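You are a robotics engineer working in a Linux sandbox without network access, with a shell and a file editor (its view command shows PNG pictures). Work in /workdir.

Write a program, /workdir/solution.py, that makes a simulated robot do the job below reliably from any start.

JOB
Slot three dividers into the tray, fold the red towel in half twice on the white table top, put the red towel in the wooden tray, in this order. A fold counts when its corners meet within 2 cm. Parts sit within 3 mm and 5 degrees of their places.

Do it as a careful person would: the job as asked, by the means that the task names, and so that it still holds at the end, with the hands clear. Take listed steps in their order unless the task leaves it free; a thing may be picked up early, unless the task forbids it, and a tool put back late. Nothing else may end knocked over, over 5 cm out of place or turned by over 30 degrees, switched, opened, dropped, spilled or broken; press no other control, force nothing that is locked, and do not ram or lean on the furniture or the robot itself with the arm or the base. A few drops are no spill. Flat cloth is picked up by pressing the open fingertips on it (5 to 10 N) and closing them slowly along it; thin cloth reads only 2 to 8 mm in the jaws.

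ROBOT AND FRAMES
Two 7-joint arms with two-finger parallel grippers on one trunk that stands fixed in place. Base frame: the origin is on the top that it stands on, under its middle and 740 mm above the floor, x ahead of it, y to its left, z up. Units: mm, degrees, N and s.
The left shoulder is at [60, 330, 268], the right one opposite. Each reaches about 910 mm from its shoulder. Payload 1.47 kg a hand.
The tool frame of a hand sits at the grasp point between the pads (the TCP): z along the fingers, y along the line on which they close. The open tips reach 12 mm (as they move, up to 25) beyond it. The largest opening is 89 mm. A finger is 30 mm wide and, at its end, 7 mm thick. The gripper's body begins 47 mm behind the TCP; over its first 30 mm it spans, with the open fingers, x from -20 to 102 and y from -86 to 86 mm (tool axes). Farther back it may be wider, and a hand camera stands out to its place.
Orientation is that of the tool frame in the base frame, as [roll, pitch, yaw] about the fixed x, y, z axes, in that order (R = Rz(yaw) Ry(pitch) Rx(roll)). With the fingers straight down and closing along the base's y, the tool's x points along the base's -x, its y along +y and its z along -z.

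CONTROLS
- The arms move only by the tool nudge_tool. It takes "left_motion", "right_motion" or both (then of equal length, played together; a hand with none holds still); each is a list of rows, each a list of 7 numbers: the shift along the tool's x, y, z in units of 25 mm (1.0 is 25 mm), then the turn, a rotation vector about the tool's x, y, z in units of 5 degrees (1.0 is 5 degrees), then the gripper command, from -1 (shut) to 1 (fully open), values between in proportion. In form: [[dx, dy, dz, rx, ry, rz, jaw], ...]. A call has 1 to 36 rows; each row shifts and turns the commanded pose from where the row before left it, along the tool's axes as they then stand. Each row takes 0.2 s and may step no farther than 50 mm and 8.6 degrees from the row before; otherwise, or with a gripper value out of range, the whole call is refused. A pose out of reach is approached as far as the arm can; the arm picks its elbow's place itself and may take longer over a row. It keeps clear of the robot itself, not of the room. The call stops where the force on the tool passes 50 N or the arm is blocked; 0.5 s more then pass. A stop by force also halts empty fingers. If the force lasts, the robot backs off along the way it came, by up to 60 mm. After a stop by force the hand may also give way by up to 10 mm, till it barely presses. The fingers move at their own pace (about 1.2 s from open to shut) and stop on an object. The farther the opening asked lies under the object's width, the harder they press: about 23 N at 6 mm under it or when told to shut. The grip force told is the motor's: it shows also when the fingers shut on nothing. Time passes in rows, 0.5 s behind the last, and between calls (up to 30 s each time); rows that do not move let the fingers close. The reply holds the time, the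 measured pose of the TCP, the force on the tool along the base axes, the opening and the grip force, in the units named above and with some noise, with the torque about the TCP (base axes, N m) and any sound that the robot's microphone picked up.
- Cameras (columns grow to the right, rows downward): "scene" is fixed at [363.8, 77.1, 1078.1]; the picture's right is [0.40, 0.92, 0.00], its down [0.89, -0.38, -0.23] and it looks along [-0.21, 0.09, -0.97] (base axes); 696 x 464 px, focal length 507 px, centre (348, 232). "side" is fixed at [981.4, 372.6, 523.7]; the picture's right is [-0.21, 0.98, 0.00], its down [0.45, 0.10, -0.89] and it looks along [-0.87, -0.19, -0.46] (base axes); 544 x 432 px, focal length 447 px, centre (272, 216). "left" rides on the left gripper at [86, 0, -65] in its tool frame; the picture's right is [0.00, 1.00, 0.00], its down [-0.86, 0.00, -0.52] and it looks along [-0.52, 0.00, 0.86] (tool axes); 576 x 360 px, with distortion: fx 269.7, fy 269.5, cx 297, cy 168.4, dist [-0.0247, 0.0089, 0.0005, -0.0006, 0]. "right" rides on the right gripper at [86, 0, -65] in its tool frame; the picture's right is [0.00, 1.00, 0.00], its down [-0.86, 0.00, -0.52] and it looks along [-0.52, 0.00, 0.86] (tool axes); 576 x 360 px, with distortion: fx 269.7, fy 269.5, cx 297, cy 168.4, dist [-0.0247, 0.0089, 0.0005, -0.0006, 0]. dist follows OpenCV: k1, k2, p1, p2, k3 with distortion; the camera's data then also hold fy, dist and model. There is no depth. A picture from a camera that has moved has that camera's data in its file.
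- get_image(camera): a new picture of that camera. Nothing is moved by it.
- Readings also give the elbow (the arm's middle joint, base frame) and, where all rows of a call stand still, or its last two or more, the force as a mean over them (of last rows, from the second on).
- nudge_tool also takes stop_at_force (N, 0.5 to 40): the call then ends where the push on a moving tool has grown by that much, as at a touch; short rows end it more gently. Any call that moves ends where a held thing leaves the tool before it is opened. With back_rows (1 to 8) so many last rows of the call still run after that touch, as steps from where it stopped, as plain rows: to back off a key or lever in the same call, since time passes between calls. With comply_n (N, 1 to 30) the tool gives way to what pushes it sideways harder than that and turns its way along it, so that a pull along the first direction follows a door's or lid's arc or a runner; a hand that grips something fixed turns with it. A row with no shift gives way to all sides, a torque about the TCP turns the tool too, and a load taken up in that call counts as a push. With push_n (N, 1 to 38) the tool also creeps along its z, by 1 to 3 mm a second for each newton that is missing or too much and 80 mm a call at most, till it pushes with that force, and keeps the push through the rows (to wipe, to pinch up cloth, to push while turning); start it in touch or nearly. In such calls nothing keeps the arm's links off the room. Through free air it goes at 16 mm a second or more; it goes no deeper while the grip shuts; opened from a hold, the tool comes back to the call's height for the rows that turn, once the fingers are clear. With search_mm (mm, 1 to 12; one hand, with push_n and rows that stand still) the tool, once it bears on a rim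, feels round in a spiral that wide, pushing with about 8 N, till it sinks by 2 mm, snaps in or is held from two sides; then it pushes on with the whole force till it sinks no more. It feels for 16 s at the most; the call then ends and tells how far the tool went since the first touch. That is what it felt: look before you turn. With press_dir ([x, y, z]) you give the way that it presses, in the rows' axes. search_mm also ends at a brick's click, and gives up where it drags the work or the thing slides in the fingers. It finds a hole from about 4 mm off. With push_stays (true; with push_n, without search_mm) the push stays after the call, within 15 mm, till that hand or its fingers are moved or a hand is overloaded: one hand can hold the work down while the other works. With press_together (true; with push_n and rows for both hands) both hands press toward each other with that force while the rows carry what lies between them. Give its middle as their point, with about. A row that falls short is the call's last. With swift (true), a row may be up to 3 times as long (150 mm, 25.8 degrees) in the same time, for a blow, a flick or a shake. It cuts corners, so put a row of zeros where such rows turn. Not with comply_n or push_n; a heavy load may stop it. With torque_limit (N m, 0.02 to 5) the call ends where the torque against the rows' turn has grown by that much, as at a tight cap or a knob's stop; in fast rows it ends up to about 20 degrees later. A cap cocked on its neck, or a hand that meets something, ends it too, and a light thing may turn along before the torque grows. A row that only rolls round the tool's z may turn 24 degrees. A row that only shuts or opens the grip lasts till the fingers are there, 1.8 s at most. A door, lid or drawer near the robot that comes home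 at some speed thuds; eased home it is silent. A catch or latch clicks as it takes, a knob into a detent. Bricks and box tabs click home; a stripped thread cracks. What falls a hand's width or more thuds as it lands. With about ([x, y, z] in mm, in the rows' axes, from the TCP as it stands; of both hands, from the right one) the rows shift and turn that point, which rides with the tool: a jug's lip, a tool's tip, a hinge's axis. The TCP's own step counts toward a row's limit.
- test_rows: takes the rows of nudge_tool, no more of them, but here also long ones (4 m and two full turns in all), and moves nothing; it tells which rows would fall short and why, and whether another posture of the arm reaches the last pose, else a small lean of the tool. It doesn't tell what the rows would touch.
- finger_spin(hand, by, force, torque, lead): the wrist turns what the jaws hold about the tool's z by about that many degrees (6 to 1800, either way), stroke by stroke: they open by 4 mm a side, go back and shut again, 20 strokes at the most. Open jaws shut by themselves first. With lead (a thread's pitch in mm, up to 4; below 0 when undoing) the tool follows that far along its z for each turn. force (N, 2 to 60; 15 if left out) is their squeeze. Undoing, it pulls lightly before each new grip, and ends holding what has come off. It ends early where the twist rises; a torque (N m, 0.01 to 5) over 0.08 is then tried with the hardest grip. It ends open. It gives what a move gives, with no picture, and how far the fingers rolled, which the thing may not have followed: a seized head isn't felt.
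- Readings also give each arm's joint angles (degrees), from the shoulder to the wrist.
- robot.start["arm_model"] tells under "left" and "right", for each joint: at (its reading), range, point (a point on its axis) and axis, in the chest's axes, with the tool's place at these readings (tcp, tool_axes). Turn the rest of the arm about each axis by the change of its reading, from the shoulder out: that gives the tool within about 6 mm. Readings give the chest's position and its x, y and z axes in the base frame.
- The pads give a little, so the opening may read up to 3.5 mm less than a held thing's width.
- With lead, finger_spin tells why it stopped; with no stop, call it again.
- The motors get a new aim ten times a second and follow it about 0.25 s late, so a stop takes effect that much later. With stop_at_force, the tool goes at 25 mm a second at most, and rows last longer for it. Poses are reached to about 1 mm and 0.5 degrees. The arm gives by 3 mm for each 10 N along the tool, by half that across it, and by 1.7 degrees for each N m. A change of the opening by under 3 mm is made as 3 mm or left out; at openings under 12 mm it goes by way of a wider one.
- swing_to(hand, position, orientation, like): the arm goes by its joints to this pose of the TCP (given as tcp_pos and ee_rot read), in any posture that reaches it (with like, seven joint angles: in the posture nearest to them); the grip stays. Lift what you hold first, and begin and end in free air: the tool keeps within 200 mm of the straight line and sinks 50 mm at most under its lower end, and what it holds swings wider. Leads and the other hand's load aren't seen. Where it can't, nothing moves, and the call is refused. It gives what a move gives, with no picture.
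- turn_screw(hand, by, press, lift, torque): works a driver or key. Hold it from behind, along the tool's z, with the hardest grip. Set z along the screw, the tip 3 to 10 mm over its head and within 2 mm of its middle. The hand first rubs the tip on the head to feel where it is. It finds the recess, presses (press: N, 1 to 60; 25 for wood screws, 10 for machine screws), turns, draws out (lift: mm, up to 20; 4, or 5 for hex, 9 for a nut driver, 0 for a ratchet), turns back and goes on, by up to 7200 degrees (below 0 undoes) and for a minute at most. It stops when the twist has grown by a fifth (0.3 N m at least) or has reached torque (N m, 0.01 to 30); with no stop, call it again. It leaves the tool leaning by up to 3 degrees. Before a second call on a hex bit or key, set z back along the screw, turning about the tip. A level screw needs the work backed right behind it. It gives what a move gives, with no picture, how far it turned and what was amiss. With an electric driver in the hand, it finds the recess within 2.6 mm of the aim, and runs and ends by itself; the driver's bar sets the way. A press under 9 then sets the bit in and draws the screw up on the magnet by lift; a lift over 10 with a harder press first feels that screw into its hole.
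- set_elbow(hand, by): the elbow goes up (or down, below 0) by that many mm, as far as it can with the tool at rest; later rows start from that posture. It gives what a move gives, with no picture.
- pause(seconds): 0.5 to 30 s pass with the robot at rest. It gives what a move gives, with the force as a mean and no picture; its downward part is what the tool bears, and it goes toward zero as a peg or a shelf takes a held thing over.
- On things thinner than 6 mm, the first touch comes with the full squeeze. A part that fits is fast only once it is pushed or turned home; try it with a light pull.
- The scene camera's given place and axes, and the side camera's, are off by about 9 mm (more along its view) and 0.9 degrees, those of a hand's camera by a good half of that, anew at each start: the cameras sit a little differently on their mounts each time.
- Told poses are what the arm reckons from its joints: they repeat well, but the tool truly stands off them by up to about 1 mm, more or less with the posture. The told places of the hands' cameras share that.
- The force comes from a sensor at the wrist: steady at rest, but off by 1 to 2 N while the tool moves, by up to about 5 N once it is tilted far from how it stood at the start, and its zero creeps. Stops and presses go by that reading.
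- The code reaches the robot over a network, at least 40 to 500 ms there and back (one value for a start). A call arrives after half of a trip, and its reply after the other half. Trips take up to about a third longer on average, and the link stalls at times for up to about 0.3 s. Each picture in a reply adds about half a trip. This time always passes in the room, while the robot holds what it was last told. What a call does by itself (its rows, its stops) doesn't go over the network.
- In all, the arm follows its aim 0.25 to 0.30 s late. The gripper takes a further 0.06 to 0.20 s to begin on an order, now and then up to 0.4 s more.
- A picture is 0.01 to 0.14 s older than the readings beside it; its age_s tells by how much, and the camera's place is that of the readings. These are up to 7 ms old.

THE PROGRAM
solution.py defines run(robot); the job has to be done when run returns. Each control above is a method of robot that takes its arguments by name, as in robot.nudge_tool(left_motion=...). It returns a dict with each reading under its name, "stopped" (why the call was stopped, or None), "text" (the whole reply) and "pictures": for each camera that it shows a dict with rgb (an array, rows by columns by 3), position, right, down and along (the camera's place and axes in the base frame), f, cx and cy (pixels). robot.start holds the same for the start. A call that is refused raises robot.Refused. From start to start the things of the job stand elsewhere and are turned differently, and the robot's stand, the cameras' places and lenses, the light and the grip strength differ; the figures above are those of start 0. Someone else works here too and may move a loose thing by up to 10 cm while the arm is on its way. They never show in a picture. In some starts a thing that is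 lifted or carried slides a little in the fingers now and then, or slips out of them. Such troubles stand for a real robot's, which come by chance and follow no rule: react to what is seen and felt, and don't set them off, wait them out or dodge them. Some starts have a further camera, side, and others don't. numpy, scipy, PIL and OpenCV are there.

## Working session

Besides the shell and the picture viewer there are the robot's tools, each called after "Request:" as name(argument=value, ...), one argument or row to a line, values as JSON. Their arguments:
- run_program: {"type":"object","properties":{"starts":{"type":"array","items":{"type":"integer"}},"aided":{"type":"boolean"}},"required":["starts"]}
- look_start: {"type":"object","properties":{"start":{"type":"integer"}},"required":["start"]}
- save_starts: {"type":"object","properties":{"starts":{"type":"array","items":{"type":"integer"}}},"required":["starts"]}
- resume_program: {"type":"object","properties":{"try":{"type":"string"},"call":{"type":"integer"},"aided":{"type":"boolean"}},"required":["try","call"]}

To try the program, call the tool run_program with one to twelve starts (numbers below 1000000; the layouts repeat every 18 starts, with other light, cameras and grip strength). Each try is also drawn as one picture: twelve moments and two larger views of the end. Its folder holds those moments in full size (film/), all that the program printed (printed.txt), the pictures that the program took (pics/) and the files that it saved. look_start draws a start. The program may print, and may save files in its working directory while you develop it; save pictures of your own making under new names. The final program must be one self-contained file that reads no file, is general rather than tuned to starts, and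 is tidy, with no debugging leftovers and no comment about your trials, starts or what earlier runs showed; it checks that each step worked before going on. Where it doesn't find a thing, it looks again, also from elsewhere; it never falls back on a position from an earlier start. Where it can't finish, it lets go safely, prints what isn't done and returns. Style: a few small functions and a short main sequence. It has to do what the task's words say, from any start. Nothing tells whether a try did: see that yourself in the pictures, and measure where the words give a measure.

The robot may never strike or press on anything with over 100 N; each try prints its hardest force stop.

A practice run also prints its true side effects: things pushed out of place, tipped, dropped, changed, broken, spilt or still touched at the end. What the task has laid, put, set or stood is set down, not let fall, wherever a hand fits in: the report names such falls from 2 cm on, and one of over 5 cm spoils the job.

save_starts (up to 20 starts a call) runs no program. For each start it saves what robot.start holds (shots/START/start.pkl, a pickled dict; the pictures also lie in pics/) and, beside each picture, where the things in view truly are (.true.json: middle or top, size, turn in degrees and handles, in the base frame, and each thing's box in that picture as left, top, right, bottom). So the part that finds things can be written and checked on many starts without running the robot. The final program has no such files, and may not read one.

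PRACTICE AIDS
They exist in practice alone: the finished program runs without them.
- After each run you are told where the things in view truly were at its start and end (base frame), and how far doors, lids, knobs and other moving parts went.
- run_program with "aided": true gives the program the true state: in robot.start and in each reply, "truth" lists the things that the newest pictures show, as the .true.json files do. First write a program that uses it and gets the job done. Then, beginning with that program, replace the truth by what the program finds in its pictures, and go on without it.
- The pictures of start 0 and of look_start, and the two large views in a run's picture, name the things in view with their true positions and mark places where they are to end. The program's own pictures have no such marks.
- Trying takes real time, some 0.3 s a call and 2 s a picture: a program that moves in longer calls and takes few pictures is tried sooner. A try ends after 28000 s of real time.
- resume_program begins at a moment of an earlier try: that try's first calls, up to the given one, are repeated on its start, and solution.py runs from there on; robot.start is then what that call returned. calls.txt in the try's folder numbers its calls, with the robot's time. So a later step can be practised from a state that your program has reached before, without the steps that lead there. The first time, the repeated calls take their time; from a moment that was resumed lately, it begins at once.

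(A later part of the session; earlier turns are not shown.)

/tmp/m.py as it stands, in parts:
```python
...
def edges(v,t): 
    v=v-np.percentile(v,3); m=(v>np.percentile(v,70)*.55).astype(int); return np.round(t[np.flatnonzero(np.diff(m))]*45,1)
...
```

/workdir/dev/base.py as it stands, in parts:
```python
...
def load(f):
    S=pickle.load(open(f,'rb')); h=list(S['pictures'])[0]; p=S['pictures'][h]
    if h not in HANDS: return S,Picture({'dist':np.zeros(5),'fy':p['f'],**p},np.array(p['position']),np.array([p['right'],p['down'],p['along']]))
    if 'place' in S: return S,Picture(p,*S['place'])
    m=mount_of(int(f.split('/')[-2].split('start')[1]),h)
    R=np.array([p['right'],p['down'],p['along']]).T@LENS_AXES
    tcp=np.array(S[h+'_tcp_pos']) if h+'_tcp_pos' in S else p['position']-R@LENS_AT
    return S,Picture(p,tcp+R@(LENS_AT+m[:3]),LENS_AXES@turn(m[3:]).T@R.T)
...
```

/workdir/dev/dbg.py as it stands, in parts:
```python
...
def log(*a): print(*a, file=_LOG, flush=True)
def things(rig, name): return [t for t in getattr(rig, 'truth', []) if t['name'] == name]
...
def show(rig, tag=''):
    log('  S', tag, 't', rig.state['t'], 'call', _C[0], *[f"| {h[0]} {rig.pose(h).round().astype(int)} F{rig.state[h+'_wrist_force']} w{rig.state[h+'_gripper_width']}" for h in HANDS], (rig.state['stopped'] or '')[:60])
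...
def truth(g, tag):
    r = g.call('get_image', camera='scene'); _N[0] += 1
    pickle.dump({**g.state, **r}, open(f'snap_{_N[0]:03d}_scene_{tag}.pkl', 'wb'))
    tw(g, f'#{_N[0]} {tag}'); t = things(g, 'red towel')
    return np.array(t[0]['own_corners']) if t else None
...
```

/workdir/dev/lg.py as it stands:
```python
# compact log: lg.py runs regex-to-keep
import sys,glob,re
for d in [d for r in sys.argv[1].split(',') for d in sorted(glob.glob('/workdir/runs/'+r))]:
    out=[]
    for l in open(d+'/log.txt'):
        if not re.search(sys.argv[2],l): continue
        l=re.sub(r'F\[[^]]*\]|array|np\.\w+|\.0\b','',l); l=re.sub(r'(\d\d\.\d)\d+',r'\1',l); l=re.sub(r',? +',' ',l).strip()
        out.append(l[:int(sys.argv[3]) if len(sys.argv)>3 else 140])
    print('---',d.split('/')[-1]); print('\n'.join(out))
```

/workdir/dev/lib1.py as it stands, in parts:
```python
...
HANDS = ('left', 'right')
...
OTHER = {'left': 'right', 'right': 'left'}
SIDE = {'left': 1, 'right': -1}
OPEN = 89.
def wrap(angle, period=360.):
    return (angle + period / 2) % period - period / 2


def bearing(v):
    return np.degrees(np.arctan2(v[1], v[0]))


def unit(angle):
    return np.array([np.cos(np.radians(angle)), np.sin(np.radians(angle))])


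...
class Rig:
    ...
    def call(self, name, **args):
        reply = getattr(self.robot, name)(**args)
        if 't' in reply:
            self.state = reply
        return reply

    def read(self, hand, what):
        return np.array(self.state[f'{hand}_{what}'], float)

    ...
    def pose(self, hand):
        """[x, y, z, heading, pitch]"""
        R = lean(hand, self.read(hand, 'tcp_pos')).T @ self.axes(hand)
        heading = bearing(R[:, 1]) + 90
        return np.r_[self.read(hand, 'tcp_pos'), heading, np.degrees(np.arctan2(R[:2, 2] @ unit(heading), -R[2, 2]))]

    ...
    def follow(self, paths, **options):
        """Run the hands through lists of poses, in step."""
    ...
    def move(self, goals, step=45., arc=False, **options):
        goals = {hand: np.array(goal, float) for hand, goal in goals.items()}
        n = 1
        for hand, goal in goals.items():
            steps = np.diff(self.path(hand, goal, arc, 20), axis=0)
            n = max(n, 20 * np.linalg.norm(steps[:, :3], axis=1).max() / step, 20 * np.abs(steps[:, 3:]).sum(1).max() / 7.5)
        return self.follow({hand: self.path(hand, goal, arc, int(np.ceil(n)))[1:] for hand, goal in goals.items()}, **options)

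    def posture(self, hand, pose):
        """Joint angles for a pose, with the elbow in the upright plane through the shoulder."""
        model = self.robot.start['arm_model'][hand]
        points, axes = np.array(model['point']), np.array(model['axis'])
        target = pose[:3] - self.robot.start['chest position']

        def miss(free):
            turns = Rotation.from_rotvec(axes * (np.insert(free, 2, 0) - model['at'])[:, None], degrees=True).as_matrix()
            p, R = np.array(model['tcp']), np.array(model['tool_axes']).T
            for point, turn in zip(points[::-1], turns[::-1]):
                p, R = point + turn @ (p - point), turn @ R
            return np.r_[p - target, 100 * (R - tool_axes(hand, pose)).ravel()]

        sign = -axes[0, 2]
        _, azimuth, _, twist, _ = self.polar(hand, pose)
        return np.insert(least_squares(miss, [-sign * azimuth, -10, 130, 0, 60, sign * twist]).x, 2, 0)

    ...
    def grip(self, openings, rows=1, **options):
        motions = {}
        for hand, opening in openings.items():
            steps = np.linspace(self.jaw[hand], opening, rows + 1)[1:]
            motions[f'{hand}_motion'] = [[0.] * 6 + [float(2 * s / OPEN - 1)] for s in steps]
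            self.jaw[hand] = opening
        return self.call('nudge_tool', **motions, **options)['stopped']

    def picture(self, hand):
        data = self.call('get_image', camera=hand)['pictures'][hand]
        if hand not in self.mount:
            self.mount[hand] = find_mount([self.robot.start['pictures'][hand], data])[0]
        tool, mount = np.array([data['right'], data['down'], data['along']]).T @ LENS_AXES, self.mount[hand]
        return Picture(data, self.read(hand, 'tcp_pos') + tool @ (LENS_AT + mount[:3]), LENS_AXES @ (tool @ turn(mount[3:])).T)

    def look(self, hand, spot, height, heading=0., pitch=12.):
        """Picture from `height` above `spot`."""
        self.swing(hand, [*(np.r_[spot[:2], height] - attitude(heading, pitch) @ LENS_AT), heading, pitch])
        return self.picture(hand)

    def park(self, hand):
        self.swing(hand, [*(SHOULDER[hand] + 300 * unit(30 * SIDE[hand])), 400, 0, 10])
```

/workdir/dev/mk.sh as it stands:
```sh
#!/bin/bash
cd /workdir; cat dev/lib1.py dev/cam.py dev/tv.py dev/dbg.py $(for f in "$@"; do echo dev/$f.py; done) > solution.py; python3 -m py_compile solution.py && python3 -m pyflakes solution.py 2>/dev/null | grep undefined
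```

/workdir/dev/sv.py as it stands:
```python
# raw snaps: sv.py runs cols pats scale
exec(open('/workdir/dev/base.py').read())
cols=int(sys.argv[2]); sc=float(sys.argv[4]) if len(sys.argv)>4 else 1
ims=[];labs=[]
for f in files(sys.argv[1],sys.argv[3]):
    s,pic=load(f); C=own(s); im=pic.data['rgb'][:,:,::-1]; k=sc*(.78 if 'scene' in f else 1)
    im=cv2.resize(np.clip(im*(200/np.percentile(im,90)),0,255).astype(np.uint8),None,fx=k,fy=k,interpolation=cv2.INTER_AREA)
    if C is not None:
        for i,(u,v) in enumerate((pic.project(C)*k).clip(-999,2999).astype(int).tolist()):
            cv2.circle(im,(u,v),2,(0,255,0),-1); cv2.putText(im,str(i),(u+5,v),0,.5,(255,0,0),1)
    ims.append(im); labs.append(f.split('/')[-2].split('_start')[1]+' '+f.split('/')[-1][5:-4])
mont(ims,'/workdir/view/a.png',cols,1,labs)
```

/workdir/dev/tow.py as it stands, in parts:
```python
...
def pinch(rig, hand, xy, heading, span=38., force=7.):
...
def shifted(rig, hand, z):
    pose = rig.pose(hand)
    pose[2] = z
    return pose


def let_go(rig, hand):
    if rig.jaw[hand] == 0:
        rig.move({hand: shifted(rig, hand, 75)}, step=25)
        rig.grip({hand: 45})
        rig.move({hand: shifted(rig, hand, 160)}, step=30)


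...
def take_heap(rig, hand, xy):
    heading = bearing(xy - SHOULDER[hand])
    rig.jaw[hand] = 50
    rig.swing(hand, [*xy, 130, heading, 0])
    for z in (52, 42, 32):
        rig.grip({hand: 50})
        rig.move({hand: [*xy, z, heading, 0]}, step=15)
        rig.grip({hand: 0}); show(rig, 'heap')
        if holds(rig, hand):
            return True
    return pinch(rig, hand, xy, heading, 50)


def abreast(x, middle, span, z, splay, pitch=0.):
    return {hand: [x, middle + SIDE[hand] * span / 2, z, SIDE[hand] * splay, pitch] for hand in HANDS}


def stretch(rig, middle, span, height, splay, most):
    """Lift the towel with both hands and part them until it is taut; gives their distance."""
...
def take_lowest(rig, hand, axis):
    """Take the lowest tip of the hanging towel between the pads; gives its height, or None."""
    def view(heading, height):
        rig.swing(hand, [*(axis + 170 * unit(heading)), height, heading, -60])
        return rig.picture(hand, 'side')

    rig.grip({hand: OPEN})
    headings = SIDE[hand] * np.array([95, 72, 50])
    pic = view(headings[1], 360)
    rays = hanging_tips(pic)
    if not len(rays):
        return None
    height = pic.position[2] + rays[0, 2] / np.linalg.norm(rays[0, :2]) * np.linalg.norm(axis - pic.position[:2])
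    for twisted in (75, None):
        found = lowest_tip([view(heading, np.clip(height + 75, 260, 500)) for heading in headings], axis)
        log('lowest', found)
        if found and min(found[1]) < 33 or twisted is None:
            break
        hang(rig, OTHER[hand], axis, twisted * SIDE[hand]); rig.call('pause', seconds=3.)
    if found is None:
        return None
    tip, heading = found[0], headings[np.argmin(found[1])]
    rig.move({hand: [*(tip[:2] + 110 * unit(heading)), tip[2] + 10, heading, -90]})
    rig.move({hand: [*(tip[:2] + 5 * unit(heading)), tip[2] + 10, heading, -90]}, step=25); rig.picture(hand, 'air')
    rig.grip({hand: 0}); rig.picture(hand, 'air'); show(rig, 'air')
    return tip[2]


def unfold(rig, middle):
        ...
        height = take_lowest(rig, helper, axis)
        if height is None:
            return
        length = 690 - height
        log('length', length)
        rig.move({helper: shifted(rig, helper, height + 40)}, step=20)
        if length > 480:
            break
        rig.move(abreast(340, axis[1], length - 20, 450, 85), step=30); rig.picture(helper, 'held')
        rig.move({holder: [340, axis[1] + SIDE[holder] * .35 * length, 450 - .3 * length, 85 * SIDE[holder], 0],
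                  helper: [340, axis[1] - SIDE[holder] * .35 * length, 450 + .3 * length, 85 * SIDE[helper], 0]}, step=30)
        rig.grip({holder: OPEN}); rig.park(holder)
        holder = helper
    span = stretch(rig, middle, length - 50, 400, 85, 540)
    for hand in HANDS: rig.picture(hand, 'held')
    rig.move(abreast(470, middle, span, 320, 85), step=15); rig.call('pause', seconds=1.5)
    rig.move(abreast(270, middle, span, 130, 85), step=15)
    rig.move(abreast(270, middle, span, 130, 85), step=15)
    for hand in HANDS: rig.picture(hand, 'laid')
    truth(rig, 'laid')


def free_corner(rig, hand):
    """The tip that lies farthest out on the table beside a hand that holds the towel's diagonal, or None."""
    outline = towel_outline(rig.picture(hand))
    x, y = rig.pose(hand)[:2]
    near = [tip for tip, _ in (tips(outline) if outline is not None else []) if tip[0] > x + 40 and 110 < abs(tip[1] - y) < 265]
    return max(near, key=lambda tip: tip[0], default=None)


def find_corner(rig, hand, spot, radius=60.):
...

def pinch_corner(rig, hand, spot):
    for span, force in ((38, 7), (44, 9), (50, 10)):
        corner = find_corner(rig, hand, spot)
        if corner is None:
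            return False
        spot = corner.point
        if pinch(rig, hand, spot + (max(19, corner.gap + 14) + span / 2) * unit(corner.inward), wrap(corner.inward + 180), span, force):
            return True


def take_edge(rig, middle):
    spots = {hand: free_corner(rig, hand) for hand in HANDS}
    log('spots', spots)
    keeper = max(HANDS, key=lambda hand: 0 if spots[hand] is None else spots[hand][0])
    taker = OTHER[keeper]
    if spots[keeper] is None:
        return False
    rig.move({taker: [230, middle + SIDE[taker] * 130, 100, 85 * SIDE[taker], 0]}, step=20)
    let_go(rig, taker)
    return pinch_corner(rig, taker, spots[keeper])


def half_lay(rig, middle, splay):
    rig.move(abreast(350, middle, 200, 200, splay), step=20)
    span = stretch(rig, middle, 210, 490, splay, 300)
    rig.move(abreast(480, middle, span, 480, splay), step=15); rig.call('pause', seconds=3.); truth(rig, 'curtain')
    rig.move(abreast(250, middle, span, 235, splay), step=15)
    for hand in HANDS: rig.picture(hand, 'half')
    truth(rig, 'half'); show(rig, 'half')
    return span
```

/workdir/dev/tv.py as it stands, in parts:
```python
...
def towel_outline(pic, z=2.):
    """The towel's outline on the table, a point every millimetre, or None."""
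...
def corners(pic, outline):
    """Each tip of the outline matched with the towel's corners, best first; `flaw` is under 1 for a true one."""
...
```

Request:
resume_program(
  try="runs/028_start0",
  call=89,
  aided=true,
)

```text
start 0: the program ran to its end; ended at 196 s after 23 calls; force stops 0; side effects: lt towel is still touched; picture: runs/032_start0/film.png
truly, at the start (base frame, mm): tray divider middle [280.0, -180.0, 30.0], turned 178.0 degrees; tray divider middle [281.0, -140.0, 30.0], turned 178.0 degrees; tray divider middle [282.0, -100.0, 30.0], turned 178.0 degrees; red towel middle [234.0, 113.0, 22.0], its own corners [[336.0, 174.0, 1.0], [249.0, 229.0, 1.0], [83.0, 60.0, 1.0], [291.0, 15.0, 1.0]], 28% lying open; white table top top [100.0, 200.0, 0.0], turned 90.0 degrees; wooden tray top [274.0, 550.0, 6.0], turned 90.0 degrees; wooden tray middle [222.0, 550.0, 20.0], turned 90.0 degrees; slotted block middle [281.0, -140.0, 11.0], turned 178.0 degrees
truly, at the end (base frame, mm): tray divider middle [280.0, -180.0, 30.0], turned 178.0 degrees; tray divider middle [281.0, -140.0, 30.0], turned 178.0 degrees; tray divider middle [282.0, -100.0, 30.0], turned 178.0 degrees; red towel middle [298.0, 94.0, 20.0], its own corners [[271.0, -137.0, 136.0], [423.0, 60.0, 6.0], [236.0, 269.0, 8.0], [395.0, 179.0, 1.0]], 31% lying open; white table top top [100.0, 200.0, 0.0], turned 90.0 degrees; wooden tray top [274.0, 550.0, 6.0], turned 90.0 degrees; slotted block middle [281.0, -140.0, 11.0], turned 178.0 degrees; wooden tray middle [222.0, 550.0, 20.0], turned 90.0 degrees
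```

```bash
cd /workdir && grep -h '^R' runs/03[0-2]_start0/log.txt | cut -c1-100; python3 dev/sv.py '03[0-2]*' 6 _p 0.55
```

```text
R 44 50 7 12 0.0 0.0 2.4
R 44 50 7 12 0.0 0.0 2.4
R 38 38 7 12 0 -20 2.0
R 38 38 7 12 0 -20 2.0
R 42 38 7 12 45 0 2.4
R 42 38 7 12 45 0 2.8
```

View /workdir/view/a.png

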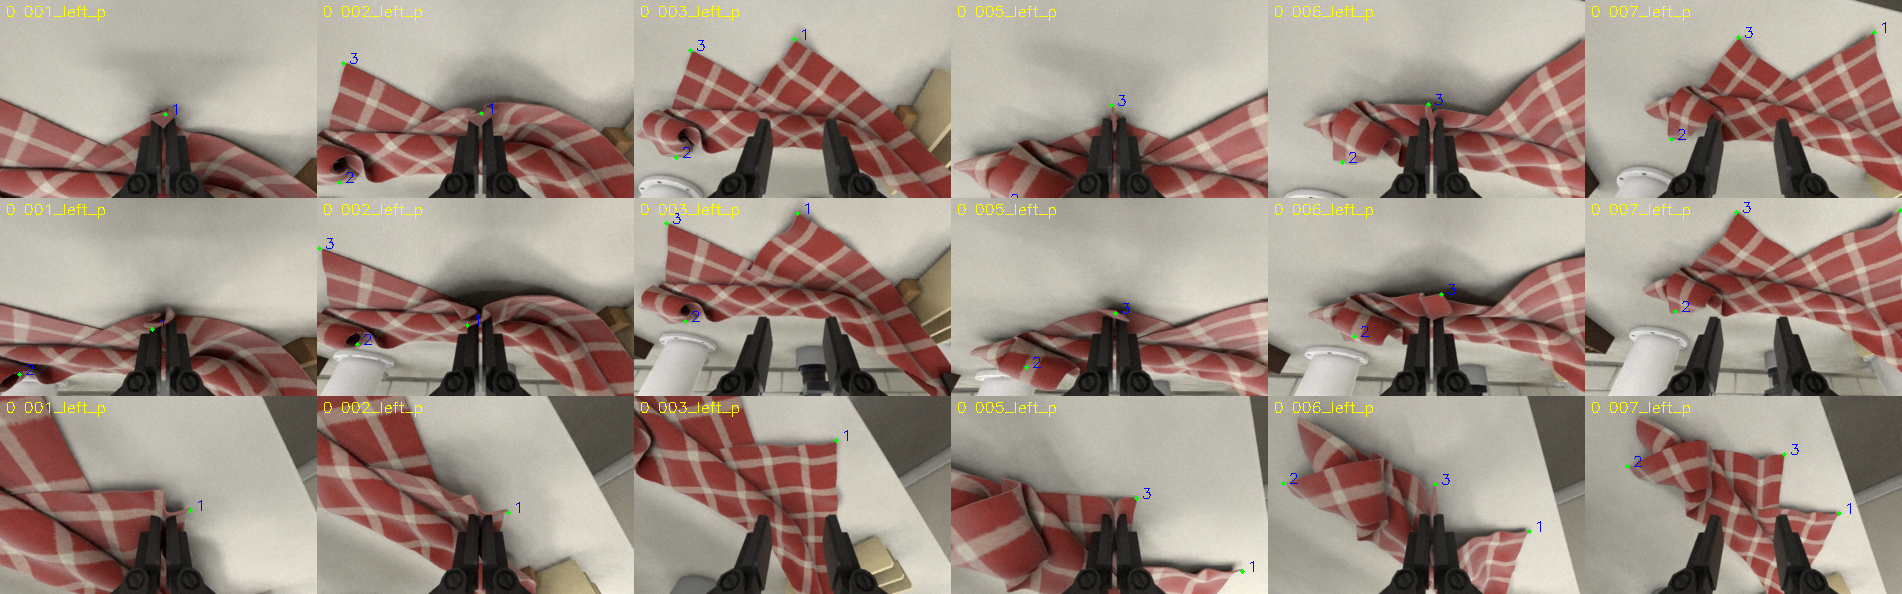

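```bash
cd /workdir && python3 - <<'E'
s=open('dev/tow.py').read()
a=s.index('def pinch_corner')
s=s[:a]+'''def pinch_corner(rig, hand, spot):
    """Pinch up a pleat along the short edge at a corner; gives how far the corner lies from it along both edges."""
    for span, force in ((38, 7), (44, 9), (50, 10)):
        corner = find_corner(rig, hand, spot)
        if corner is None:
            return None
        spot, heading = corner.point, wrap(corner.inward + 180 + 45 * SIDE[hand])
        inset = np.array([20, 10 + span / 2]) + .7 * max(0, corner.gap - 5)
        if pinch(rig, hand, spot - inset[0] * unit(heading) + inset[1] * unit(heading + 90 * SIDE[hand]), heading, span, force):
            return inset + [0, span / 2]


def take_edge(rig, middle):
    spots = {hand: free_corner(rig, hand) for hand in HANDS}
    log('spots', spots)
    keeper = max(HANDS, key=lambda hand: 0 if spots[hand] is None else spots[hand][0])
    taker = OTHER[keeper]
    if spots[keeper] is None:
        return False
    rig.move({taker: [230, middle + SIDE[taker] * 130, 100, 85 * SIDE[taker], 0]}, step=20)
    let_go(rig, taker)
    return pinch_corner(rig, taker, spots[keeper]) is not None


def half_lay(rig, middle):
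    """Lay the lower half of the towel, held by a short edge; gives the hands' distance and the corner on each hand's side."""
    rig.move(abreast(350, middle, 220, 200, 85), step=20)
    span = stretch(rig, middle, 250, 480, 85, 310)
    rig.move(abreast(480, middle, span, 460, 85), step=15); rig.call('pause', seconds=3.); truth(rig, 'curtain')
    rig.move(abreast(250, middle, span, 235, 80), step=15)
    ends = {}
    for hand in HANDS:
        pic = rig.picture(hand, 'half')
        outline = towel_outline(pic)
        found = [c for c in (corners(pic, outline) if outline is not None else []) if c.point[0] > 330 and (c.point[1] - middle) * SIDE[hand] > 60]
        log('ends', [(c.point.round().tolist(), round(c.inward), c.name, c.hand, round(c.flaw, 2), round(c.gap)) for c in found])
        ends[hand] = found[0] if found else None
    show(rig, 'half')
    return span, ends


def fold_over(rig, ends, insets):
    start = {hand: rig.pose(hand) for hand in HANDS}
    heading = bearing(ends['left'].point - ends['right'].point)
    paths = {}
    for hand in HANDS:
        goal = ends[hand].point - insets[hand] @ [SIDE[hand] * unit(heading), unit(heading - 90)]
        a = np.linspace(0, np.pi / 2, 22)[1:, None]
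        paths[hand] = np.c_[start[hand][:2] + (goal - start[hand][:2]) * np.sin(a) ** 1.2, 34 + (start[hand][2] - 34) * np.cos(a),
                            start[hand][3] + wrap(heading - 90 + 90 * SIDE[hand] - start[hand][3]) * np.sin(a), 0 * a]
    rig.follow(paths); show(rig, 'landed')
    for hand in HANDS: rig.picture(hand, 'landed')
    rig.grip({hand: 45 for hand in HANDS}, 6)
    rig.move({hand: shifted(rig, hand, 200) for hand in HANDS}, step=20)


def flatten(rig, middle):
    """From the diagonal hold to the first fold."""
    if not take_edge(rig, middle): return
    span, ends = half_lay(rig, middle)
    for attempt in range(1):
        rig.move(abreast(230, middle, span - 30, 90, 80), step=15)
        rig.grip({hand: 45 for hand in HANDS})
        rig.move(abreast(280, middle, 420, 260, 45))
        spots = {hand: ends[hand].point if ends[hand] else np.array([420, middle + 150 * SIDE[hand]]) for hand in HANDS}
        rig.park('right')
        insets = {hand: pinch_corner(rig, hand, spots[hand]) for hand in HANDS}
        if any(inset is None for inset in insets.values()): return
        span, ends = half_lay(rig, middle)
    if not all(ends.values()): return
    fold_over(rig, ends, insets)
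    rig.park('right'); rig.grip({'left': OPEN}); rig.look('left', [350, middle], 330); truth(rig, 'folded')
'''
open('dev/tow.py','w').write(s)
E
cat > dev/x8.py <<'E'
@guarded
def run(robot):
    rig = Rig(robot); rig.truth = robot.start['truth']
    side = np.sign([t for t in things(rig, 'wooden tray') if 'centre' in t][0]['centre'][1])
    for hand in sorted(HANDS, key=lambda h: -SIDE[h] * rig.pose(h)[1]):
        rig.park(hand); rig.picture(hand, 'park')
    if unfold(rig, 140 * side):
        flatten(rig, 160 * side)
E
python3 - <<'E'
s=open('/workdir/dev/tow.py').read()
s=s.replace("""    for hand in HANDS: rig.picture(hand, 'held')
    rig.move(abreast(470""","""    rig.move(abreast(470""").replace("""    rig.move(abreast(270, middle, span, 130, 85), step=15)
    for hand in HANDS: rig.picture(hand, 'laid')
    truth(rig, 'laid')
""","""    return True
""").replace("rig.picture(hand, 'air')\n    rig.grip({hand: 0}); rig.picture(hand, 'air');","rig.picture(hand, 'air')\n    rig.grip({hand: 0});").replace("; rig.picture(helper, 'held')","")
open('/workdir/dev/tow.py','w').write(s)
import pickle
print(pickle.load(open('/workdir/shots/0/start.pkl','rb'))['arm_model']['left']['range'])
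E
dev/mk.sh tow x8
```

```text
[[-175.0, 175.0], [-116.0, 118.0], [-175.0, 175.0], [-3.0, 181.0], [-175.0, 175.0], [-95.0, 178.0], [-175.0, 175.0]]
```

Request:
run_program(
  starts=[2,5,8,9,10,12],
  aided=true,
)

```text
start 2: the program ran to its end; ended at 261 s after 144 calls; force stops 0; side effects: lt towel is still touched; picture: runs/033_start2/film.png
truly, at the start (base frame, mm): tray divider middle [136.0, 160.0, 30.0], turned 22.0 degrees; tray divider middle [151.0, 123.0, 30.0], turned 22.0 degrees; tray divider middle [167.0, 86.0, 30.0], turned 22.0 degrees; red towel middle [188.0, -98.0, 20.0], its own corners [[94.0, -147.0, 5.0], [196.0, -199.0, 1.0], [335.0, -49.0, 1.0], [130.0, -23.0, 3.0]], 25% lying open; white table top top [300.0, -200.0, 0.0], turned -90.0 degrees; wooden tray top [126.0, -550.0, 6.0], turned -90.0 degrees; wooden tray middle [178.0, -550.0, 20.0], turned -90.0 degrees
truly, at the end (base frame, mm): tray divider middle [136.0, 160.0, 30.0], turned 22.0 degrees; tray divider middle [151.0, 123.0, 30.0], turned 22.0 degrees; tray divider middle [167.0, 86.0, 30.0], turned 22.0 degrees; red towel middle [263.0, -189.0, 21.0], its own corners [[271.0, -422.0, 132.0], [353.0, -225.0, 4.0], [200.0, -88.0, 1.0], [222.0, -193.0, 13.0]], 31% lying open; white table top top [300.0, -200.0, 0.0], turned -90.0 degrees; wooden tray top [126.0, -550.0, 6.0], turned -90.0 degrees; wooden tray middle [178.0, -550.0, 20.0], turned -90.0 degrees; slotted block middle [151.0, 123.0, 11.0], turned 22.0 degrees

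start 5: the program ran to its end; ended at 163 s after 81 calls; force stops 0; side effects: lt towel is still touched; picture: runs/033_start5/film.png
truly, at the start (base frame, mm): tray divider middle [172.0, 185.0, 30.0], turned 5.0 degrees; tray divider middle [175.0, 145.0, 30.0], turned 5.0 degrees; tray divider middle [179.0, 105.0, 30.0], turned 5.0 degrees; red towel middle [281.0, -111.0, 21.0], its own corners [[197.0, -195.0, 1.0], [283.0, -211.0, 1.0], [407.0, -25.0, 1.0], [284.0, 44.0, 1.0]], 25% lying open; white table top top [300.0, -200.0, 0.0], turned -90.0 degrees; wooden tray top [125.0, -550.0, 6.0], turned -90.0 degrees; wooden tray middle [178.0, -550.0, 20.0], turned -90.0 degrees; slotted block middle [175.0, 145.0, 11.0], turned 5.0 degrees
truly, at the end (base frame, mm): tray divider middle [172.0, 185.0, 30.0], turned 5.0 degrees; tray divider middle [175.0, 145.0, 30.0], turned 5.0 degrees; tray divider middle [179.0, 105.0, 30.0], turned 5.0 degrees; red towel middle [265.0, -141.0, 70.0], its own corners [[249.0, -68.0, 1.0], [271.0, 122.0, 102.0], [189.0, -263.0, 1.0], [249.0, -405.0, 89.0]], 24% lying open; white table top top [300.0, -200.0, 0.0], turned -90.0 degrees; wooden tray top [125.0, -550.0, 6.0], turned -90.0 degrees; slotted block middle [175.0, 145.0, 11.0], turned 5.0 degrees; wooden tray middle [178.0, -550.0, 20.0], turned -90.0 degrees

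start 8: the program ran to its end; ended at 256 s after 142 calls; force stops 0; side effects: none; picture: runs/033_start8/film.png
truly, at the start (base frame, mm): tray divider middle [262.0, -159.0, 30.0], turned 145.0 degrees; tray divider middle [284.0, -126.0, 30.0], turned 145.0 degrees; tray divider middle [307.0, -93.0, 30.0], turned 145.0 degrees; red towel middle [210.0, 162.0, 20.0], its own corners [[270.0, 258.0, 1.0], [165.0, 260.0, 3.0], [83.0, 53.0, 1.0], [297.0, 104.0, 1.0]], 28% lying open; white table top top [100.0, 200.0, 0.0], turned 90.0 degrees; wooden tray top [274.0, 550.0, 6.0], turned 90.0 degrees; wooden tray middle [222.0, 550.0, 20.0], turned 90.0 degrees; slotted block middle [284.0, -126.0, 11.0], turned 145.0 degrees
truly, at the end (base frame, mm): tray divider middle [262.0, -159.0, 30.0], turned 145.0 degrees; tray divider middle [284.0, -126.0, 30.0], turned 145.0 degrees; tray divider middle [307.0, -93.0, 30.0], turned 145.0 degrees; red towel middle [350.0, 156.0, 5.0], its own corners [[391.0, -8.0, 1.0], [409.0, 305.0, 12.0], [382.0, 318.0, 7.0], [365.0, 14.0, 2.0]], 41% lying open; white table top top [100.0, 200.0, 0.0], turned 90.0 degrees; wooden tray top [274.0, 550.0, 6.0], turned 90.0 degrees; slotted block middle [284.0, -126.0, 11.0], turned 145.0 degrees

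start 9: the program ran to its end; ended at 309 s after 141 calls; force stops 0; side effects: none; picture: runs/033_start9/film.png
truly, at the start (base frame, mm): tray divider middle [294.0, -148.0, 30.0], turned 160.0 degrees; tray divider middle [308.0, -110.0, 30.0], turned 160.0 degrees; tray divider middle [322.0, -72.0, 30.0], turned 160.0 degrees; red towel middle [235.0, 147.0, 19.0], its own corners [[316.0, 213.0, 1.0], [206.0, 245.0, 1.0], [103.0, 62.0, 1.0], [262.0, 0.0, 1.0]], 27% lying open; white table top top [100.0, 200.0, 0.0], turned 90.0 degrees; wooden tray top [274.0, 550.0, 6.0], turned 90.0 degrees; wooden tray middle [222.0, 550.0, 20.0], turned 90.0 degrees; slotted block middle [308.0, -110.0, 11.0], turned 160.0 degrees
truly, at the end (base frame, mm): tray divider middle [294.0, -148.0, 30.0], turned 160.0 degrees; tray divider middle [308.0, -110.0, 30.0], turned 160.0 degrees; tray divider middle [322.0, -73.0, 30.0], turned 160.0 degrees; red towel middle [336.0, 129.0, 9.0], its own corners [[430.0, -12.0, 1.0], [415.0, 256.0, 1.0], [366.0, 268.0, 17.0], [384.0, -4.0, 6.0]], 34% lying open; white table top top [100.0, 200.0, 0.0], turned 90.0 degrees; wooden tray top [274.0, 550.0, 6.0], turned 90.0 degrees; slotted block middle [308.0, -110.0, 11.0], turned 160.0 degrees

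start 10: the program ran to its end; ended at 250 s after 135 calls; force stops 0; side effects: none; picture: runs/033_start10/film.png
truly, at the start (base frame, mm): tray divider middle [296.0, -152.0, 30.0], turned 173.0 degrees; tray divider middle [301.0, -112.0, 30.0], turned 173.0 degrees; tray divider middle [306.0, -72.0, 30.0], turned 173.0 degrees; red towel middle [234.0, 74.0, 20.0], its own corners [[328.0, 141.0, 1.0], [240.0, 188.0, 23.0], [83.0, 20.0, 1.0], [293.0, -11.0, 3.0]], 26% lying open; white table top top [100.0, 200.0, 0.0], turned 90.0 degrees; wooden tray top [274.0, 550.0, 6.0], turned 90.0 degrees; wooden tray middle [222.0, 550.0, 20.0], turned 90.0 degrees; slotted block middle [301.0, -112.0, 11.0], turned 173.0 degrees
truly, at the end (base frame, mm): tray divider middle [296.0, -152.0, 30.0], turned 173.0 degrees; tray divider middle [301.0, -112.0, 30.0], turned 173.0 degrees; tray divider middle [306.0, -72.0, 30.0], turned 173.0 degrees; red towel middle [372.0, 196.0, -2.0], its own corners [[437.0, 38.0, 5.0], [339.0, 317.0, 19.0], [460.0, 379.0, -51.0], [460.0, 60.0, -81.0]], 46% lying open; white table top top [100.0, 200.0, 0.0], turned 90.0 degrees; wooden tray top [274.0, 550.0, 6.0], turned 90.0 degrees; slotted block middle [301.0, -112.0, 11.0], turned 173.0 degrees

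start 12: the program ran to its end; ended at 309 s after 132 calls; force stops 0; side effects: none; picture: runs/033_start12/film.png
truly, at the start (base frame, mm): tray divider middle [264.0, 251.0, 30.0], turned -23.0 degrees; tray divider middle [248.0, 214.0, 30.0], turned -23.0 degrees; tray divider middle [233.0, 177.0, 30.0], turned -23.0 degrees; red towel middle [256.0, -124.0, 19.0], its own corners [[168.0, -205.0, 1.0], [268.0, -232.0, 1.0], [390.0, -51.0, 1.0], [231.0, 59.0, 1.0]], 30% lying open; white table top top [300.0, -200.0, 0.0], turned -90.0 degrees; wooden tray top [126.0, -550.0, 6.0], turned -90.0 degrees; slotted block middle [248.0, 214.0, 11.0], turned -23.0 degrees; wooden tray middle [178.0, -550.0, 20.0], turned -90.0 degrees
truly, at the end (base frame, mm): tray divider middle [264.0, 251.0, 30.0], turned -23.0 degrees; tray divider middle [248.0, 214.0, 30.0], turned -23.0 degrees; tray divider middle [233.0, 177.0, 30.0], turned -23.0 degrees; red towel middle [321.0, -151.0, 7.0], its own corners [[406.0, 7.0, 2.0], [359.0, -303.0, 1.0], [310.0, -304.0, 5.0], [355.0, 10.0, 5.0]], 36% lying open; white table top top [300.0, -200.0, 0.0], turned -90.0 degrees; wooden tray top [126.0, -550.0, 6.0], turned -90.0 degrees; wooden tray middle [178.0, -550.0, 20.0], turned -90.0 degrees; slotted block middle [248.0, 214.0, 11.0], turned -23.0 degrees
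```

```bash
cd /workdir; python3 dev/lg.py '033*' 'length|spots|close|pinched|ends|folded|landed|STOP|SHORT|ELBOW|Error|stretch' 125
```

```text
--- 033_start10
length 319.0
length 544.8
stretch 542.8 [0.4 0.4 0.1 0.4 0.5 0.6]
spots {'left': ([386.7 207.8]) 'right': None}
close [([391 205] 171 3 None 0.71 2)]
S pinched t 134.3 call 75 | l [269 408 131 85 0] w1.6 | r [355 202 55 -54 0] w2
stretch 290 [0.2 0 -0 0.4 3.1]
ends [([410 311] -132 1 'left' 1.65 0)]
ends [([432 -6] 139 0 'right' 0.81 4)]
close [([416 310] -133 1 'left' 0.68 3)]
S pinched t 190.4 call 101 | l [386 290 57 92 0] w1.6 | r [ 320 -480 400 0 10] w44.8
close [([439 3] 138 0 'right' 0.57 3)]
S pinched t 208.1 call 110 | l [386 290 57 92 0] w1.6 | r [407 20 55 -87 0] w2
stretch 298 [0 0 0.1 0 0.4 2.3]
ends [([393 366] -126 1 'left' 2.2 1)]
ends [([451 52] 148 0 'right' 0.81 3) ([348 31] 55 2 'right' 1.16 2)]
STOP 236.3 stopped in row 15 (left hand): the held thing left the tool; the commanded pose is now the measured one
S landed t 236.3 call 125 | l [334 332 135 98 0] w0 | r [376 56 134 -80 0] w2 stopped in row 15 (left hand): the held thing l
T #25 landed t 236.3 call 126 ([[380 42 96] [339 317 19] [460 379 -51] [459 60 -81]] 0.45 111)
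T #26 landed t 236.3 call 127 ([[379 42 96] [339 317 19] [460 379 -51] [459 60 -81]] 0.46 111)
T #28 folded t 249.9 call 135 ([[437 38 5] [339 317 19] [460 379 -51] [460 60 -81]] 0.46 29)
--- 033_start12
length 364.2
length 530.1
stretch 544.1 [0.2 0.1 0.2 0 0.4 0.3 0.6 1]
spots {'left': ([409.4 -60.3]) 'right': ([ 360.6 -237. ])}
close [([425 -49] -176 1 'right' 0.67 2)]
S pinched t 171.9 call 79 | l [270 128 130 85 0] w1.6 | r [390 -58 56 -41 0] w2.5
stretch 282 [0.2 0.3 0.5 1.2]
ends [([417 -18] -134 0 'left' 1.07 11)]
ends [([428 -334] 138 2 'right' 2.22 8)]
close [([415 -16] -131 0 'left' 0.99 9)]
S pinched t 233.8 call 103 | l [383 -39 56 94 0] w1.9 | r [ 320 -480 400 0 10] w45.3
close [([444 -324] 140 1 'right' 0.68 1)]
S pinched t 258.9 call 111 | l [383 -39 56 94 0] w1.9 | r [ 412 -307 57 -85 0] w2.5
stretch 274 [0.2 0.5 2.1]
ends [([402 2] -134 0 'left' 0.78 1)]
ends [([368 -310] 145 1 'right' 1.18 0)]
S landed t 289.8 call 123 | l [351 -16 36 84 0] w1.9 | r [ 322 -285 35 264 0] w1.9
T #25 landed t 289.8 call 124 ([[404 7 4] [365 -302 1] [325 -304 6] [351 11 2]] 0.36 34)
T #26 landed t 289.8 call 125 ([[404 8 3] [365 -302 1] [325 -304 6] [351 11 2]] 0.36 34)
T #28 folded t 306.9 call 132 ([[406 7 2] [359 -303 1] [310 -304 5] [355 10 5]] 0.36 33)
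--- 033_start2
length 306.8
length 442.3
length 432.2
STOP 217.6 stopped in row 5 (right hand): the arm was blocked (hand on something outside); the commanded pose is now the meas
length 517.9
stretch 547.9 [0.1 0.1 0.1 0.2 0.2 0.6 0.6 0.6 0.8 1]
spots {'left': None 'right': ([ 349.2 -197.9])}
close [([357 -237] 166 1 'left' 2.12 13)]
--- 033_start5
length 361.5
length 515.8
stretch 529.8 [-0.2 0 -0 0 0.1 0.4 0.6 1]
spots {'left': None 'right': None}
--- 033_start8
length 368.2
length 537.8
stretch 543.8 [0 0.2 0.2 0.2 0.3 0.5 0.7]
spots {'left': ([392.  215.9]) 'right': ([395.3 96.9])}
close [([426 76] -175 1 'left' 0.74 16)]
S pinched t 142.2 call 84 | l [379 80 56 50 0] w2.5 | r [ 270 -129 130 -85 0] w1.7
stretch 290 [0.2 0.2 0.2 0.8 4.6]
ends [([426 335] -137 2 'left' 2.16 6)]
ends [([424 15] 135 3 None 0.54 15) ([424 14] 135 3 None 0.59 15)]
close [([427 336] -136 2 'left' 0.59 0)]
S pinched t 194.7 call 110 | l [397 316 57 90 0] w2.5 | r [ 319 -480 400 0 10] w45.1
close [([432 25] 136 3 None 0.55 15)]
S pinched t 213.7 call 119 | l [397 316 57 90 0] w2.5 | r [394 51 55 -89 0] w2.5
stretch 282 [0 0 0.2 3.8]
ends [([415 319] -135 2 'left' 1.98 2)]
ends [([430 -2] 134 0 'right' 0.9 1)]
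S landed t 241.1 call 132 | l [367 297 34 92 0] w2 | r [374 23 34 -87 0] w2.5
T #28 landed t 241.1 call 133 ([[406 -3 1] [406 307 12] [368 321 1] [373 13 3]] 0.41 35)
T #29 landed t 241.1 call 134 ([[406 -3 1] [406 307 12] [367 321 1] [373 13 3]] 0.41 35)
T #31 folded t 255.6 call 142 ([[391 -8 1] [409 305 12] [382 318 7] [365 14 2]] 0.41 28)
--- 033_start9
length 357.2
length 549.6
stretch 547.6 [-0.1 0.3 0 0 0.4 0.7]
spots {'left': ([364.9 237.9]) 'right': ([400.7 78.5])}
close [([422 65] 179 1 'left' 0.66 1)]
S pinched t 152.9 call 75 | l [387 73 57 45 0] w2 | r [ 270 -131 130 -85 0] w1.5
stretch 290 [0.2 0 0.2 0.6 2.1]
ends [([399 353] -128 2 'left' 1.98 1)]
ends [([458 33] 138 2 'left' 0.86 1)]
close [([445 356] -131 2 'left' 0.69 0)]
S pinched t 216.6 call 101 | l [416 334 56 94 0] w2 | r [ 320 -480 400 0 10] w44.5
close [([472 58] 141 2 'left' 0.91 2)]
S pinched t 238.4 call 110 | l [416 334 56 94 0] w2 | r [441 74 55 -84 0] w0
close [([464 62] 145 0 'right' 0.83 4)]
S pinched t 258.5 call 118 | l [416 334 56 94 0] w2 | r [427 75 54 -80 0] w2.5
stretch 282 [0 0.2 0.8 2.8]
ends [([412 259] -158 1 'left' 1.92 10)]
ends [([408 -9] 139 2 'left' 1.79 1)]
S landed t 289.9 call 131 | l [363 239 35 89 0] w2 | r [354 11 34 269 0] w2.5
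T #26 landed t 289.9 call 132 ([[413 -17 1] [414 251 1] [353 258 2] [368 -3 5]] 0.34 59)
T #27 landed t 289.9 call 133 ([[413 -17 1] [414 251 1] [353 258 2] [368 -3 5]] 0.34 59)
T #29 folded t 306.9 call 141 ([[430 -12 1] [415 256 1] [366 268 17] [384 -4 6]] 0.34 43)
```

```bash
cd /workdir && python3 dev/sv.py '033_start8,033_start9,033_start10,033_start12' 6 'scene,flatten' 0.58
```

```text
(no output)
```

View /workdir/view/a.png

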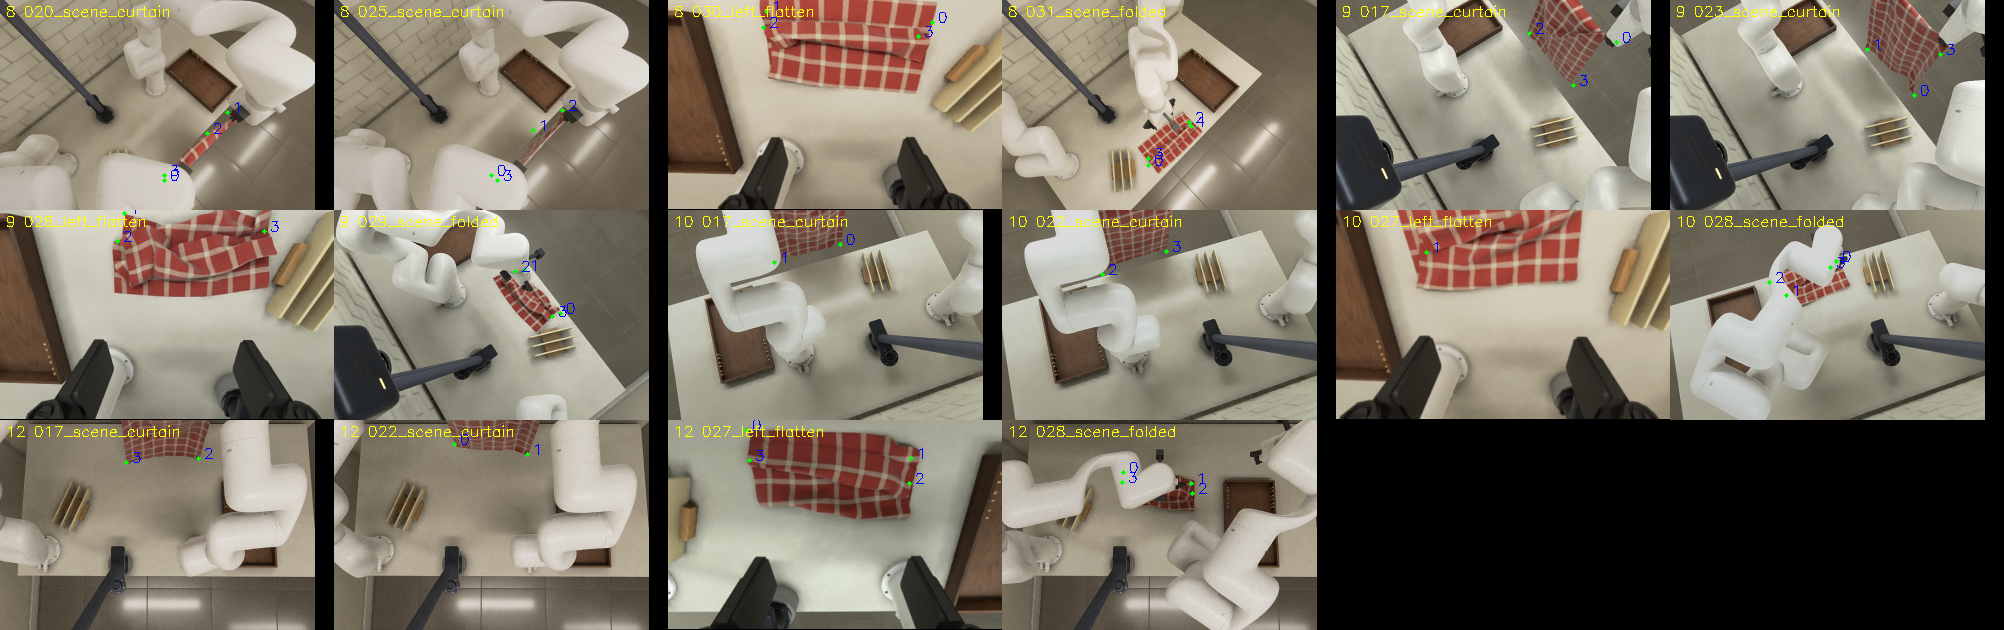

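```bash
cd /workdir && python3 dev/sv.py '033_start8,033_start9,033_start12' 4 '26_left_half,27_right_half,24_left_half,25_right_half,23_left_half,24_right_half,landed' 0.8;  grep -h -E 'curtain|half' runs/033_start{8,9,10,12}/log.txt | grep ' T' | grep -v 'xx' | awk 'NR%3!=2' | cut -c1-120
```

```text
  T #20 curtain t 159.1 call 94 ([[481, 10, 454], [483, 320, 421], [501, 334, 52], [489, 24, 71]], 0.08, 465.0)
  T #22 half t 164.3 call 97 ([[252, 11, 231], [242, 321, 198], [430, 337, 1], [411, 32, 1]], 0.48, 240.0)
  T #25 curtain t 228.7 call 128 ([[466, -1, 54], [460, 311, 63], [479, 325, 425], [481, 9, 419]], 0.06, 452.0)
  T #27 half t 234.1 call 131 ([[405, -3, 1], [403, 309, 13], [241, 325, 203], [253, 8, 196]], 0.48, 228.0)
  T #17 curtain t 172.2 call 85 ([[481, 16, 456], [500, 312, 427], [490, 349, 48], [502, 27, 46]], 0.1, 461.0)
  T #19 half t 178.1 call 88 ([[251, 17, 231], [259, 313, 198], [447, 358, 1], [468, 34, -7]], 0.54, 235.0)
  T #23 curtain t 276.3 call 127 ([[473, -32, 95], [451, 266, 51], [486, 317, 423], [488, 15, 380]], 0.08, 450.0)
  T #25 half t 282.2 call 130 ([[401, -19, 1], [406, 262, 1], [246, 318, 198], [259, 14, 156]], 0.39, 226.0)
  T #17 curtain t 151.2 call 85 ([[492, -5, 50], [483, 313, 69], [481, 313, 456], [503, -2, 428]], 0.09, 470.0)
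  T #19 half t 156.4 call 88 ([[433, -4, 1], [414, 312, 1], [251, 313, 231], [272, 0, 201]], 0.47, 244.0)
  T #22 curtain t 224.9 call 121 ([[485, 5, 424], [503, 307, 428], [456, 357, 38], [486, 36, 20]], 0.07, 440.0)
  T #24 half t 230.2 call 124 ([[254, 5, 196], [262, 304, 203], [469, 383, -14], [460, 67, -76]], 0.54, 215.0)
  T #17 curtain t 191.0 call 88 ([[479, -13, 455], [494, -312, 421], [453, -337, 54], [428, -24, 69]], 0.12, 466.0)
  T #19 half t 197.1 call 91 ([[252, -14, 231], [253, -312, 194], [403, -338, 1], [370, -20, 1]], 0.48, 241.0)
  T #22 curtain t 275.6 call 119 ([[501, 2, 86], [458, -308, 88], [483, -318, 386], [488, -2, 386]], 0.08, 447.0)
  T #24 half t 281.8 call 122 ([[402, 6, 3], [365, -301, 1], [244, -321, 163], [258, -2, 163]], 0.4, 222.0)
```

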